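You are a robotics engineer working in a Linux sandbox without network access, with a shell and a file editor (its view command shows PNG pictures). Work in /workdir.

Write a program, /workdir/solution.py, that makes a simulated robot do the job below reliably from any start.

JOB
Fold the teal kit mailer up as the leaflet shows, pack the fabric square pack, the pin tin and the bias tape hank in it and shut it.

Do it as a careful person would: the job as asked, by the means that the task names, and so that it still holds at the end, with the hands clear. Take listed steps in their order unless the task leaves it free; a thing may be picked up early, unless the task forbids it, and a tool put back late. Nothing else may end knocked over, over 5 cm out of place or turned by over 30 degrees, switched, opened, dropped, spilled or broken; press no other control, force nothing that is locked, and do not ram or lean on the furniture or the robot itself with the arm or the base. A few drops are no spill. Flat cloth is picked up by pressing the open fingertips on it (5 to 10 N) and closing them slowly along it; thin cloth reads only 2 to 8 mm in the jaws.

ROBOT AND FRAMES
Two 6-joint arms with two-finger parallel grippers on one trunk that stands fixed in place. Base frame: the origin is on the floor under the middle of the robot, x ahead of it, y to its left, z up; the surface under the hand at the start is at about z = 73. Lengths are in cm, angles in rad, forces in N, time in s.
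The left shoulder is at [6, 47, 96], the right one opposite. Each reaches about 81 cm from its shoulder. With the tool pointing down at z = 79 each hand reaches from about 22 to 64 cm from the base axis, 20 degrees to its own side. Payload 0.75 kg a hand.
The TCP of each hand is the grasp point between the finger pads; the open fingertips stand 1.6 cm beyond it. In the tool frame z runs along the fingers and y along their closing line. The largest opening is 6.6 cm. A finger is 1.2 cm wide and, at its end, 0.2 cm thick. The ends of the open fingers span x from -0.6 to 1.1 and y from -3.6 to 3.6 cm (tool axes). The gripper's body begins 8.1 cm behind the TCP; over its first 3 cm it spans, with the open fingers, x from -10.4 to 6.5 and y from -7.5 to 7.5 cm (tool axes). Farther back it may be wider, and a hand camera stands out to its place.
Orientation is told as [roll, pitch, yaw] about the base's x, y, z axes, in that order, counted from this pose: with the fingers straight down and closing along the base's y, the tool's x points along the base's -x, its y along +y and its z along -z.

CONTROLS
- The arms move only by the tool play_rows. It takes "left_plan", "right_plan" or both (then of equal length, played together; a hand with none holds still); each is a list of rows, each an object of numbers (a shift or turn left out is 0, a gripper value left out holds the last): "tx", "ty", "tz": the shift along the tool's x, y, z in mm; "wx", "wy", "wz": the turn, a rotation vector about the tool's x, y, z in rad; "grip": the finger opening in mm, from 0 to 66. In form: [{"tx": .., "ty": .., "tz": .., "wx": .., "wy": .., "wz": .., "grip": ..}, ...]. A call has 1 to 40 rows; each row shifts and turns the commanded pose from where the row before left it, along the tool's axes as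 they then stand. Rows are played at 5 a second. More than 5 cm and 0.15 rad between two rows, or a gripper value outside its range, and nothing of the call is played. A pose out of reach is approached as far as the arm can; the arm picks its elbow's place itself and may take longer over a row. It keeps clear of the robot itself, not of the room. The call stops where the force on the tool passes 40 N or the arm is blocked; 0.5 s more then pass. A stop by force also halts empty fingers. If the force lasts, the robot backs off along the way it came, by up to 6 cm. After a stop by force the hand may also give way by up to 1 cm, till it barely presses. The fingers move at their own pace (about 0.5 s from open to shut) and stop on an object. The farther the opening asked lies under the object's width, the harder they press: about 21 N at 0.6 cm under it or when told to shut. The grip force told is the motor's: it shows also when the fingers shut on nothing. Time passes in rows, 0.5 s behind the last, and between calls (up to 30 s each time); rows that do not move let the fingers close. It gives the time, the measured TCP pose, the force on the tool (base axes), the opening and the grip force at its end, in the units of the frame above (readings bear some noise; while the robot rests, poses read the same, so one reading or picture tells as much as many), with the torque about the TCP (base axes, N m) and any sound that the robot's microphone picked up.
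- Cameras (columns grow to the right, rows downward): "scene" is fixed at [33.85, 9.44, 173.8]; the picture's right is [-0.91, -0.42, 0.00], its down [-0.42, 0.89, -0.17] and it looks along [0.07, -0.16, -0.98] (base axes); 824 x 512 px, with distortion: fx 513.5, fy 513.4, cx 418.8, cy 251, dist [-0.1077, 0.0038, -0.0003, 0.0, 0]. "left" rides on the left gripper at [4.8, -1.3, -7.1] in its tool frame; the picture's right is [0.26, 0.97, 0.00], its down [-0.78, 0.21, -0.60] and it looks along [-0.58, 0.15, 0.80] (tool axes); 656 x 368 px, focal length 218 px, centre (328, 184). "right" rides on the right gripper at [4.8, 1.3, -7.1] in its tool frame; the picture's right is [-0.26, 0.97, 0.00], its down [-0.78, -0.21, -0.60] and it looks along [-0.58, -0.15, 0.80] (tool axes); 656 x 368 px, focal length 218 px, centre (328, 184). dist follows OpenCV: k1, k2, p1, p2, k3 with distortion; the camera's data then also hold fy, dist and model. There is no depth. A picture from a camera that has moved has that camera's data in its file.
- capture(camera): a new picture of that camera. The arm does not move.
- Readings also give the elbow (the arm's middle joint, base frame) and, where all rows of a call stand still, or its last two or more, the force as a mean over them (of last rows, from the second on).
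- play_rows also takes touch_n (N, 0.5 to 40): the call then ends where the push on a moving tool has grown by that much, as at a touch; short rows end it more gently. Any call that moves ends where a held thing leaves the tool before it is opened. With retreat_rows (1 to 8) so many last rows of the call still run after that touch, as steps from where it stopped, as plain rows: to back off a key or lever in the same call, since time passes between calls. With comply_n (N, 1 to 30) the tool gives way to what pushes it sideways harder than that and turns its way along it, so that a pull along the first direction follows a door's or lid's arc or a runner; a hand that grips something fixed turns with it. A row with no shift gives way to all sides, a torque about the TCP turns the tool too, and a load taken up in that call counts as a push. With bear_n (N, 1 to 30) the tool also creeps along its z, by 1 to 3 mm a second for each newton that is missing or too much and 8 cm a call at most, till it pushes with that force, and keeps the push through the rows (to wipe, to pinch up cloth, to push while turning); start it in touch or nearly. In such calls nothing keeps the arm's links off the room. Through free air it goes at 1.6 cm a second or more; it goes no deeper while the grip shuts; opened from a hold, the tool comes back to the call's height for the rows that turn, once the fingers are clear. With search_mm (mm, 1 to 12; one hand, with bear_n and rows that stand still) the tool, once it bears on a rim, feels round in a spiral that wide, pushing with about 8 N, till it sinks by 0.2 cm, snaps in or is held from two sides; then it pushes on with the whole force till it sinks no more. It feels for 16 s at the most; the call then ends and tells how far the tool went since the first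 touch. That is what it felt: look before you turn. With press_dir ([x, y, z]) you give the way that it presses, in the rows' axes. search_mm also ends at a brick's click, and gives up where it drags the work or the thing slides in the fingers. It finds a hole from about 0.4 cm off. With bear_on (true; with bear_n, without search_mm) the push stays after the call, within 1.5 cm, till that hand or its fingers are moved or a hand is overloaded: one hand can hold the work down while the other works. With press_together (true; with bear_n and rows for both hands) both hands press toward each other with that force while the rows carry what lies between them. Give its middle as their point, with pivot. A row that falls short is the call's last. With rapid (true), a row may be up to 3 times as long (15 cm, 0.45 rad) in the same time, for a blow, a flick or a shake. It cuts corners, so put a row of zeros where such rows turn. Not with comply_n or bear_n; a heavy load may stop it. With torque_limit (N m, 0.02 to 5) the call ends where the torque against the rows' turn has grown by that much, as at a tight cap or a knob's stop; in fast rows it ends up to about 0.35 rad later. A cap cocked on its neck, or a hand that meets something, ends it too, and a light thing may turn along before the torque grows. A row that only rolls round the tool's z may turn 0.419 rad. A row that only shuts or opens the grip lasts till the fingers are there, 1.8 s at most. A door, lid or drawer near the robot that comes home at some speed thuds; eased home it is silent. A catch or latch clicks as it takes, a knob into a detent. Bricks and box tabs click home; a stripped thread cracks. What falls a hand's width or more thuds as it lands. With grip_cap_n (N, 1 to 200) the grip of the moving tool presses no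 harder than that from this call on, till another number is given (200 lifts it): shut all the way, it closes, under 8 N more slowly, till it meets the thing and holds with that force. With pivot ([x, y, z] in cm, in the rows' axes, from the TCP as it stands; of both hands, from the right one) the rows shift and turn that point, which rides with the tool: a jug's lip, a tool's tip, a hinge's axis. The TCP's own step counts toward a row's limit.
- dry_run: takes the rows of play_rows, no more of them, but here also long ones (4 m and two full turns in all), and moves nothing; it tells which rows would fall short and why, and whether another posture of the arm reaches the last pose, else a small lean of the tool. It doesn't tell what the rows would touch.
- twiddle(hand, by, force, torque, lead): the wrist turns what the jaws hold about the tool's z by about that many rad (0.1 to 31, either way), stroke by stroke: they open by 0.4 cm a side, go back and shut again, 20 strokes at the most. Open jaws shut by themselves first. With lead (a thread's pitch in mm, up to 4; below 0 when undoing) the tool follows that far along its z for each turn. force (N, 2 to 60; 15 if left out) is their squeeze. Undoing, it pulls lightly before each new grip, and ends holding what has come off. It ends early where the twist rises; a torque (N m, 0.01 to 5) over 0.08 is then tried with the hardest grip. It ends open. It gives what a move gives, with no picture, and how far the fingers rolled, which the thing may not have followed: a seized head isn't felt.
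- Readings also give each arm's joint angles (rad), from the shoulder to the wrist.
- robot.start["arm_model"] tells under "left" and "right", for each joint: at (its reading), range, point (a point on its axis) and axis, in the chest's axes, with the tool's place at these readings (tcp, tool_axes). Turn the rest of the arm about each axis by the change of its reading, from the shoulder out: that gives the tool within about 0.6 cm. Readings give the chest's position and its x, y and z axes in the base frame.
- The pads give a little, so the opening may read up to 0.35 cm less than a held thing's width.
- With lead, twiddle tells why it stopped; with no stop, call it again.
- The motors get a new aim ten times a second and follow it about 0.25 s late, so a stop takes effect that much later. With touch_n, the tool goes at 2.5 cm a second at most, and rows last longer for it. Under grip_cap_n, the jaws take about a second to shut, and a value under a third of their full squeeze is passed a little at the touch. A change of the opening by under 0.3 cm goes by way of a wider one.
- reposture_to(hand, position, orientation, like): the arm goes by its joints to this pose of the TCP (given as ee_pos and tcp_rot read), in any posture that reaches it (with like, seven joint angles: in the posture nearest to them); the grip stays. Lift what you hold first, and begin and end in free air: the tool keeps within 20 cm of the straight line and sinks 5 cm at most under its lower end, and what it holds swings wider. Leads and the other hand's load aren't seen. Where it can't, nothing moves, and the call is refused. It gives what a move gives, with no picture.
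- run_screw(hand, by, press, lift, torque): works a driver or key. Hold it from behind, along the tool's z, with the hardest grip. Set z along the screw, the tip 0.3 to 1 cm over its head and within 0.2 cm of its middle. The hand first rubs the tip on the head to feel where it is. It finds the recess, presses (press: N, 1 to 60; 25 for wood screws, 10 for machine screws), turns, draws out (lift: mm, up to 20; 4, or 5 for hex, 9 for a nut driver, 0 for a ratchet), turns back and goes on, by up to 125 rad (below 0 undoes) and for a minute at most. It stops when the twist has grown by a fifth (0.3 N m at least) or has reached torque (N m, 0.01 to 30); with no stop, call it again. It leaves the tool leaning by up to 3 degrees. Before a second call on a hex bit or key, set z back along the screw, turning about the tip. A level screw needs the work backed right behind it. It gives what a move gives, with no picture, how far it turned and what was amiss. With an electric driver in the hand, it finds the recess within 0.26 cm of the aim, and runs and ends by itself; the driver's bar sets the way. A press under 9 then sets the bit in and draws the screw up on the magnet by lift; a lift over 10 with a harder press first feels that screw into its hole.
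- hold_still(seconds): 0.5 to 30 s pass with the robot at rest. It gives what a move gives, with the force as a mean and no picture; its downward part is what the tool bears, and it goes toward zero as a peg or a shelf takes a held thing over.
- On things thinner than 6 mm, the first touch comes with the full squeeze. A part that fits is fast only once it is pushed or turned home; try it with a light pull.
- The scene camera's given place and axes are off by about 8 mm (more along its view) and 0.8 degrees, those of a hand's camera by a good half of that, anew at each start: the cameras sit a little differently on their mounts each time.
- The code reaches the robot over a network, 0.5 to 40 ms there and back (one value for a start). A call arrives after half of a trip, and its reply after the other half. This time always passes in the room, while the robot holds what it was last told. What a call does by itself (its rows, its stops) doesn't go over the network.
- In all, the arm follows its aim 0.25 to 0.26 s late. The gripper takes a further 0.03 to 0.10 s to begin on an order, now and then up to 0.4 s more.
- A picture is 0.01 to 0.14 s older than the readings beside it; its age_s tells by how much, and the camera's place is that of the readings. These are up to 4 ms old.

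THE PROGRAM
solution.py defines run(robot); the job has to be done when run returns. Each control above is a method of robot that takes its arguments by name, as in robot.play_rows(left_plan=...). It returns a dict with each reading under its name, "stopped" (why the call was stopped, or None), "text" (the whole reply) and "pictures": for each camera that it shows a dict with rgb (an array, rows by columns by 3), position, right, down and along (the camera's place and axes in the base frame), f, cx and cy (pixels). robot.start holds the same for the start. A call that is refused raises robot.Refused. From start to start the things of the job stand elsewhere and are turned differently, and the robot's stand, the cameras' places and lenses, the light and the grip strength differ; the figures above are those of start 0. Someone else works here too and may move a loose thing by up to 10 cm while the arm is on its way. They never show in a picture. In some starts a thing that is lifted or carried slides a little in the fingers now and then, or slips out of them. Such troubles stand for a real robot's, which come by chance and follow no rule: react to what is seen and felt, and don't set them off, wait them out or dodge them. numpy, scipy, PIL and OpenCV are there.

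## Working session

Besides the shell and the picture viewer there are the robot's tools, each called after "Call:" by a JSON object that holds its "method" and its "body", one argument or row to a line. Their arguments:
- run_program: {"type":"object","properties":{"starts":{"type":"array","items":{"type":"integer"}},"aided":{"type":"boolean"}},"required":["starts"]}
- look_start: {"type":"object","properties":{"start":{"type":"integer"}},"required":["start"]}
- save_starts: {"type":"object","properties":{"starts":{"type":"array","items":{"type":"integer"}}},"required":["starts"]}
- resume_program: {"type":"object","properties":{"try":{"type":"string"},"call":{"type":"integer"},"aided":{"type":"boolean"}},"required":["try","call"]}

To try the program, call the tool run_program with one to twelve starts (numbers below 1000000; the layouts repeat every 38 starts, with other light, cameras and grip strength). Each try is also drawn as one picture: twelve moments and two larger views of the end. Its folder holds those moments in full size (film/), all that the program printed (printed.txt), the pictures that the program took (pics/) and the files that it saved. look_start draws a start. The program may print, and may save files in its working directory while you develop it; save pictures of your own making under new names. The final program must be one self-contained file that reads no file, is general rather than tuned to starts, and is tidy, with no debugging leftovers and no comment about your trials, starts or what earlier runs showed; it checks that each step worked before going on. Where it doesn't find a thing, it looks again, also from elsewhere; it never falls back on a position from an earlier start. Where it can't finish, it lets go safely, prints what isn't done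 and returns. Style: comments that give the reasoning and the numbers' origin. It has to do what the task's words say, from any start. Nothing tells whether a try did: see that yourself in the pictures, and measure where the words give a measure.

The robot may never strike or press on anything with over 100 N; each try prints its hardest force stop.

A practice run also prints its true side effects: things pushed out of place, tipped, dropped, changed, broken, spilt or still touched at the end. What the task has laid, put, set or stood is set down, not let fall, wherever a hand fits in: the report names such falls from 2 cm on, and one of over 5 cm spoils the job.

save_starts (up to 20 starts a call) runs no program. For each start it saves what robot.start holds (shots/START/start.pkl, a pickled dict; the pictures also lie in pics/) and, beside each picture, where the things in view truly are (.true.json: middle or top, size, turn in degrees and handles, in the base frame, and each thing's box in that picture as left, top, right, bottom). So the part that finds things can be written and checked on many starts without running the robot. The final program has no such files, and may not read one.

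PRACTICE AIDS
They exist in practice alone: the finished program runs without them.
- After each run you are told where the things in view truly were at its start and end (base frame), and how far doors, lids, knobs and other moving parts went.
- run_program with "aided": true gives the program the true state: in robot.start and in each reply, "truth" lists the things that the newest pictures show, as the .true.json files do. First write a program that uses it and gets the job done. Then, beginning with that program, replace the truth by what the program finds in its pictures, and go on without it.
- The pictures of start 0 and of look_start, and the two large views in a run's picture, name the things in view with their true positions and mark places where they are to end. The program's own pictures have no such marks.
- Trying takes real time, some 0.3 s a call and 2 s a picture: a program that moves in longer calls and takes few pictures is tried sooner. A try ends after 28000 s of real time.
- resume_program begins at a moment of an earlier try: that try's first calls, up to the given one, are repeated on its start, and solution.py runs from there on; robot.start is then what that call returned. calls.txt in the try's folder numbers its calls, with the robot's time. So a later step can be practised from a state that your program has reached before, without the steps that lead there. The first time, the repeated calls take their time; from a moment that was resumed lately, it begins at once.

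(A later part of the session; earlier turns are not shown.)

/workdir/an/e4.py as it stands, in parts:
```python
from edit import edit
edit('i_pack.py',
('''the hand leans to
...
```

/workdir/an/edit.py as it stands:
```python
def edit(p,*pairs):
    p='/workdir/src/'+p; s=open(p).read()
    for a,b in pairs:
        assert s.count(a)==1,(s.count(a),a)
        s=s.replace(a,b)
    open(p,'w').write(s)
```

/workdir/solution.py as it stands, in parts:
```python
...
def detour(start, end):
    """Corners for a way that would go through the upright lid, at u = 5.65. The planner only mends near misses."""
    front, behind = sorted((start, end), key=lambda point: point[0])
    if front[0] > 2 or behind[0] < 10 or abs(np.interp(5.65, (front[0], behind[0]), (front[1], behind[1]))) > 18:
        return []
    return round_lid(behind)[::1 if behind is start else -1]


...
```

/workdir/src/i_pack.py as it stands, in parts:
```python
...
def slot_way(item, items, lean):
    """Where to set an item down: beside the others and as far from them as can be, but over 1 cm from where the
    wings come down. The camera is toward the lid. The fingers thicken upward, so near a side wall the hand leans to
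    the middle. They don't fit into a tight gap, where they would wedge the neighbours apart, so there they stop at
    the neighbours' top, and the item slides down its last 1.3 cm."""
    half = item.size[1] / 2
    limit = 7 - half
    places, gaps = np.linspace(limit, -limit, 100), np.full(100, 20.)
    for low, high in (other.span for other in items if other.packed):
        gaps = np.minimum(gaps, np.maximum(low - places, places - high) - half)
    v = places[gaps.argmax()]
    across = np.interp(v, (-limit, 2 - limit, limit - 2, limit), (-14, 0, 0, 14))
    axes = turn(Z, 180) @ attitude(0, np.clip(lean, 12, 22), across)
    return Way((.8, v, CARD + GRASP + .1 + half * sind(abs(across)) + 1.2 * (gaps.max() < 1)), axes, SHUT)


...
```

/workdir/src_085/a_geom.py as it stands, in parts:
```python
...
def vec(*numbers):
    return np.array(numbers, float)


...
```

Call:
{"method": "resume_program", "body": {
  "try": "085_start163",
  "call": 425,
  "aided": true
}}

```text
start 163: the program ran to its end; ended at 1365 s after 92 calls; force stops 0; side effects: none; picture: runs/086_start163/film.png
truly, at the start (base frame, cm): teal kit mailer middle [28.8, -15.6, 73.1], turned -77.0 degrees; fabric square pack middle [41.0, 11.6, 74.2], turned -82.0 degrees; teal kit mailer inside top [29.2, -15.5, 73.3], turned -77.0 degrees; pin tin middle [48.8, 11.7, 74.2], turned -91.0 degrees; bias tape hank middle [56.3, 12.9, 74.2], turned -83.0 degrees; teal kit mailer back wall middle [37.4, -13.5, 73.1], turned to -0.0 degrees (shut 90.0, open 0.0); teal kit mailer lid middle [45.8, -11.6, 73.1], turned to -0.0 degrees (shut 90.0, open 0.0); teal kit mailer right back ear middle [39.9, -24.8, 73.1], turned to 0.0 degrees (shut 90.0, open 0.0);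 teal kit mailer right lid wing middle [48.2, -21.8, 73.1], turned to 0.0 degrees (shut 90.0, open 0.0); teal kit mailer left back ear middle [34.6, -2.4, 73.1], turned to 0.0 degrees (shut 90.0, open 0.0); teal kit mailer right outer wall middle [31.7, -27.7, 73.1], turned to -0.0 degrees (shut 90.0, open 0.0); teal kit mailer left lid wing middle [43.4, -1.3, 73.1], turned to 0.0 degrees (shut 90.0, open 0.0); teal kit mailer tuck flap middle [53.8, -9.7, 73.1], turned to -0.0 degrees (shut 90.0, open 0.0); teal kit mailer right wall top middle [32.5, -31.1, 73.1], turned to 0.0 degrees (shut 90.0, open 0.0); teal kit mailer left outer wall middle [25.9, -3.4, 73.1], turned to -0.0 degrees (shut 90.0, open 0.0); teal kit mailer front wall middle [20.3, -17.6, 73.1], turned to 0.0 degrees (shut 90.0, open 0.0)
truly, at the end (base frame, cm): mailer flap middle [40.0, -56.5, 75.5], turned to -0.0 degrees (shut 0.0, open 135.0); teal kit mailer right wall top middle [31.4, -17.0, 79.5], turned to 80.2 degrees (shut 90.0, open 0.0); teal kit mailer right outer wall middle [31.3, -17.3, 76.3], turned to 89.6 degrees (shut 90.0, open 0.0); teal kit mailer right inner wall middle [31.6, -16.6, 76.5], turned to 99.1 degrees (shut 90.0, open 0.0); teal kit mailer right lid wing middle [31.8, -16.3, 76.9], turned to 89.0 degrees (shut 90.0, open 0.0); padded mailer middle [55.4, -51.2, 73.7], turned 109.0 degrees; teal kit mailer lid middle [34.3, -8.4, 79.2], turned to 91.2 degrees (shut 90.0, open 0.0); teal kit mailer back wall middle [39.6, -10.2, 76.3], turned to 91.2 degrees (shut 90.0, open 0.0); teal kit mailer tuck flap middle [29.2, -6.7, 76.2], turned to 88.4 degrees (shut 90.0, open 0.0); teal kit mailer front wall middle [28.9, -6.6, 76.3], turned to 89.1 degrees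 (shut 90.0, open 0.0); notions tray middle [49.0, 12.4, 73.6], turned -87.0 degrees
truly, parts that move: teal kit mailer back wall turns from 90 (shut) to 0 (open) degrees: -0 at the start, -0.1 to 91.2 on the way, 91.2 at the end; teal kit mailer lid turns from 90 (shut) to 0 (open) degrees: -0 at the start, -9 to 91.2 on the way, 91.2 at the end; teal kit mailer right back ear turns from 90 (shut) to 0 (open) degrees: 0 at the start, -1.1 to 134.7 on the way, 89.5 at the end; teal kit mailer right lid wing turns from 90 (shut) to 0 (open) degrees: 0 at the start, -11.1 to 96.8 on the way, 89 at the end; teal kit mailer left back ear turns from 90 (shut) to 0 (open) degrees: 0 at the start, -6.7 to 133.5 on the way, 89.5 at the end; teal kit mailer right outer wall turns from 90 (shut) to 0 (open) degrees: -0 at the start, -0.2 to 91.1 on the way, 89.6 at the end; teal kit mailer left lid wing turns from 90 (shut) to 0 (open) degrees: 0 at the start, -0.3 to 93.9 on the way, 88.1 at the end; teal kit mailer tuck flap turns from 90 (shut) to 0 (open) degrees: -0 at the start, -0 to 112.4 on the way, 88.4 at the end
 20 21x3(491reach) DONE
```

```bash
cd /workdir; cat runs/086_start163/log.txt | sed -E 's/(FSP|PT|BTH)<[^>]*> //g' | awk '/turn_wings_in:.* l/{f=1} f' | grep -v "turn_wings_in:[0-9]* r " | cut -c1-170 | sed -n '9,50p'; grep -A2 set_down runs/086_start163/log.txt | cut -c1-200
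```

```text
466 turn_wings_in:1829 l -1.2,8.0,10.5 e -0.2,-0.2,0.1 F 1,-4,3 g0.37 L=32 
467 turn_wings_in:1829 l -1.8,7.9,9.4 e -0.2,-0.2,0.0 F 2,-5,4 g0.37 |36.8,-7.8,-6.0,0.2,2.0| L=40 
468 turn_wings_in:1829 l -2.0,8.0,8.2 e -0.1,-0.2,0.0 F 2,-5,5 g0.36 RW=93 L=49 
470 turn_wings_in:1831 l -1.5,9.0,9.2 e 0.1,-0.1,-0.0 F -0,-1,-6 g2.14 |34.5,-8.0,-19.0,0.0,0.0| RW=87 LW=87 L=33 
471 turn_wings_in:1832 l -5.5,10.0,12.1 e 0.1,0.1,0.0 F 4,-8,-7 g2.14 |34.4,-8.2,-20.0,0.0,0.0| 
474 turn_wings_in:1833 LOOK s(0.45,0.01) l(0.97,0.01) r(0.95,0.00) ok 34.3,-8.3,-19.8 err -0.1,-0.1,0.2 [L=33] [LW=87] [RW=86] 
-- try 2 call 474
475 park:988 r 5.7,-34.7,22.9 e -0.1,0.0,-0.1 F -0,3,3 g6.53 B=91 
476 press_on:1110 l -2.1,11.2,8.7 e -0.1,-0.0,0.1 F -9,4,4 g0.00 
477 press_on:1111 LOOK l(0.97,0.01) ok 34.3,-8.6,-19.9 err -0.0,-0.4,0.1 
478 press_on:1112 l -2.1,8.7,7.9 e -0.1,-0.0,0.1 F -9,4,4 g0.00 |34.3,-8.4,-19.0,0.1,0.0| 
479 press_on:1113 l -2.0,8.7,6.7 e -0.0,-0.0,-0.2 F 4,-1,20 g0.00 LT=86 LI=93 
480 bend_tuck:1847 r -2.3,-10.3,19.0 e 0.2,0.1,0.3 F -2,-3,-2 g3.05 H 3,-2,20 LT=94 LI=87 
481 bend_tuck:1849 LOOK r(0.82,0.01) ok 34.2,-8.8,-18.6 err -0.1,-0.3,0.4 LT:80/94 LI:100/87 [T=0] 
482 bend_tuck:1851 r -1.8,-8.4,19.0 e 0.2,0.0,-0.1 F -1,-4,-6 g3.05 H 2,-1,20 
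483 bend_tuck:1856 r -3.3,-6.5,17.9 e 0.2,-0.1,-0.1 F 1,0,6 g0.19 H 2,-1,21 L=36 
484 bend_tuck:1859 r -4.4,-6.5,16.9 e 0.3,-0.1,0.0 F 4,-0,5 g0.19 H 3,-2,20 T=2 L=42 
485 bend_tuck:1859 r -5.5,-6.4,15.8 e 0.3,-0.0,0.2 F 4,1,4 g0.19 H 3,-1,21 L=48 
486 bend_tuck:1859 r -6.5,-6.4,14.5 e 0.3,-0.0,0.1 F -1,-7,8 g0.19 H 1,-2,21 L=55 
488 bend_tuck:1864 r -5.9,-6.4,13.5 e -0.1,-0.0,-0.2 F 1,5,-6 g0.20 H 1,-1,20 T=50 L=46 
489 bend_tuck:1865 r -4.6,-6.5,11.3 e -0.2,-0.1,-0.1 F 2,1,-2 g0.20 H 2,0,21 T=93 
491 bend_tuck:1867 r -5.9,-17.1,13.4 e 0.1,0.3,-0.1 F 3,5,2 g4.48 H 1,-2,20 right hand out of reach, approached as far as the arm can: row 22 (row 22: the arm would meet 
492 bend_tuck:1869 LOOK r(0.65,0.01) ok 34.6,-8.6,-19.2 err 0.3,-0.2,-0.2 LT:80/95 LI:100/85 [L=45] [T=54] [LW=89] [RW=89] 
-- try 3 call 492
493 tuck_in:1879 r -7.4,-2.0,16.4 e 0.0,-0.6,-0.2 F 0,-10,-1 g5.40 H 2,-1,21 
494 tuck_in:1880 LOOK r(0.74,0.00) ok 34.3,-8.7,-19.2 err 0.0,-0.3,-0.2 LT:80/95 LI:100/85 
495 tuck_in:1887 r -6.3,-1.0,14.4 e -0.2,0.0,0.0 F -2,1,5 g5.40 H 1,-0,20 T=55 
496 tuck_in:1887 r -6.0,-1.0,13.5 e -0.1,-0.0,0.0 F -1,2,6 g5.40 H 2,-1,21 T=66 
497 tuck_in:1887 r -5.6,-1.0,12.2 e -0.1,0.0,-0.1 F -1,1,5 g5.41 H 2,-1,20 T=82 
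498 tuck_in:1887 r -5.1,-1.0,11.2 e -0.4,0.1,-0.1 F -5,-6,3 g5.39 H 1,-3,20 T=95 
499 tuck_in:1887 r -4.2,-0.9,10.9 e -0.4,0.2,0.1 F -4,-9,3 g5.40 H 0,-1,21 T=107 
500 tuck_in:1887 r -4.3,-1.0,9.3 e 0.0,0.0,0.0 F -2,2,8 g5.47 H 1,-1,21 T=112 L=48 
501 tuck_in:1887 r -4.5,-0.9,8.7 e 0.0,0.1,0.2 F -1,2,8 g5.46 H 0,-1,21 L=53 
502 tuck_in:1887 r -4.8,-0.9,8.1 e 0.0,0.1,0.2 F -2,2,9 g5.46 H 1,-1,20 T=108 L=59 
503 tuck_in:1887 r -5.2,-0.9,7.3 e -0.0,0.1,0.2 F -1,1,8 g5.43 H 3,0,22 T=105 L=67 RW=88 
504 tuck_in:1891 r 0.1,-1.1,8.5 e -0.1,-0.1,-0.0 F -3,-11,7 g6.20 H 1,0,20 L=71 
505 tuck_in:1891 r 0.1,-1.0,8.4 e -0.0,-0.1,0.0 F -1,-3,-4 g6.19 H -0,-1,21 T=103 L=73 
506 tuck_in:1891 r -0.1,-1.0,7.8 e -0.1,-0.0,-0.0 F -5,-11,6 g6.20 H 1,-1,21 L=78 T=100 
507 tuck_in:1891 r -0.1,-1.0,7.3 e -0.0,-0.0,0.0 F -4,-11,7 g6.22 H 1,-1,20 L=84 T=96 
508 tuck_in:1891 r -0.2,-1.0,6.5 e -0.0,-0.0,-0.2 F 2,3,11 g6.21 H 2,-1,20 L=91 T=88 
509 tuck_in:1891 r -0.2,-1.0,6.5 e -0.1,-0.0,-0.2 F -0,2,13 g6.21 H 3,-1,20 
511 tuck_in:1895 r -7.0,-12.1,16.1 e 0.0,-0.1,0.1 F 4,9,-0 g6.22 H 1,-0,22 
441 set_down:1694 l 0.7,-0.5,2.4 e -0.1,0.3,-0.5 F -16,11,4 g3.70 BTH<35.4,-8.1,75.9,-29.0,1.0> 
442 set_down:1694 l 0.7,-0.5,2.0 e -0.1,0.2,-0.3 F -13,9,3 g3.70 BTH<35.4,-8.1,75.4,-29.0,1.0> 
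443 set_down:1694 l 0.7,-0.7,1.6 e -0.1,0.1,-0.3 F -8,6,5 g3.70 BTH<35.4,-8.3,75.0,-29.0,1.0> 
444 pack:1737 l 0.0,-0.8,11.0 e 0.0,-0.2,0.1 F 1,-0,-6 g4.37 FSP<38.1,-3.2,74.1,-117.0,0.0> PT<33.1,-12.8,74.1,-30.0,0.0> BTH<35.4,-8.3,74.1,-29.0,0.0> 
445 pack:1739 LOOK l(0.96,0.06) ok 35.3,-7.7,-29.5 err 0.3,-0.4,-0.5 
```

```bash
cd /workdir/an; python - <<'EOF'
from edit import edit
edit('i_pack.py',("+ 1.2 * (gaps.max() < 1))","+ 1.55 * (gaps.max() < 1))"),("the neighbours' top, and the item slides down its last 1.3 cm.","the neighbours' top, and the item slides down between them."))
s=open('/workdir/src/a_geom.py').read()
if not s.startswith('"""'):
    open('/workdir/src/a_geom.py','w').write('''"""Fold the teal kit mailer, pack the three items in it and shut it.

A model of the blank is fitted to every picture, which gives its place, its crease angles and the arms' errors.
One hand holds the mailer while the other overbends a crease, since card springs back. Between steps the mailer
is slid to where the arms reach it. Each step is repeated till the pictures show that it is done.
Lengths are in cm, angles in degrees and forces in N, unless said otherwise.
"""
'''+s)
from lib import *
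print(detour(vec(-5.9,-4,9.6),vec(21,15.7,6.4)),detour(vec(22,14,8),vec(-22,-5,23)),detour(vec(36,58,23),vec(-5.6,3,9)),detour(vec(-4,-35,23),vec(7,-13,19)))
EOF
cd ..; python build.py final; cp -r src src_087; awk 'length>125{print FILENAME": "FNR": "length}' solution.py; grep -n -i "truth\|debug\|start [0-9]\|pickle\|open(" solution.py; python - <<'EOF'
import ast,re
s=open('/workdir/solution.py').read(); t=ast.parse(s)
names=[n.name for n in ast.walk(t) if isinstance(n,(ast.FunctionDef,ast.ClassDef))]+[n.id for b in t.body if isinstance(b,ast.Assign) for x in b.targets for n in ast.walk(x) if isinstance(n,ast.Name)]
print([n for n in names if len(re.findall(r'\b'+n+r'\b',s))<2])
EOF
```

```text
[array([-2., 17., 10.]), array([ 4., 23., 10.]), array([14., 22., 10.])] [array([14., 22., 10.]), array([ 4., 23., 10.]), array([-2., 17., 10.])] [array([14., 22., 10.]), array([ 4., 23., 10.]), array([-2., 17., 10.])] []
solution.py: 977: 130
solution.py: 1466: 126
solution.py: 1647: 130
solution.py: 1692: 133
solution.py: 1793: 128
solution.py: 1818: 129
['run', '__post_init__']
```

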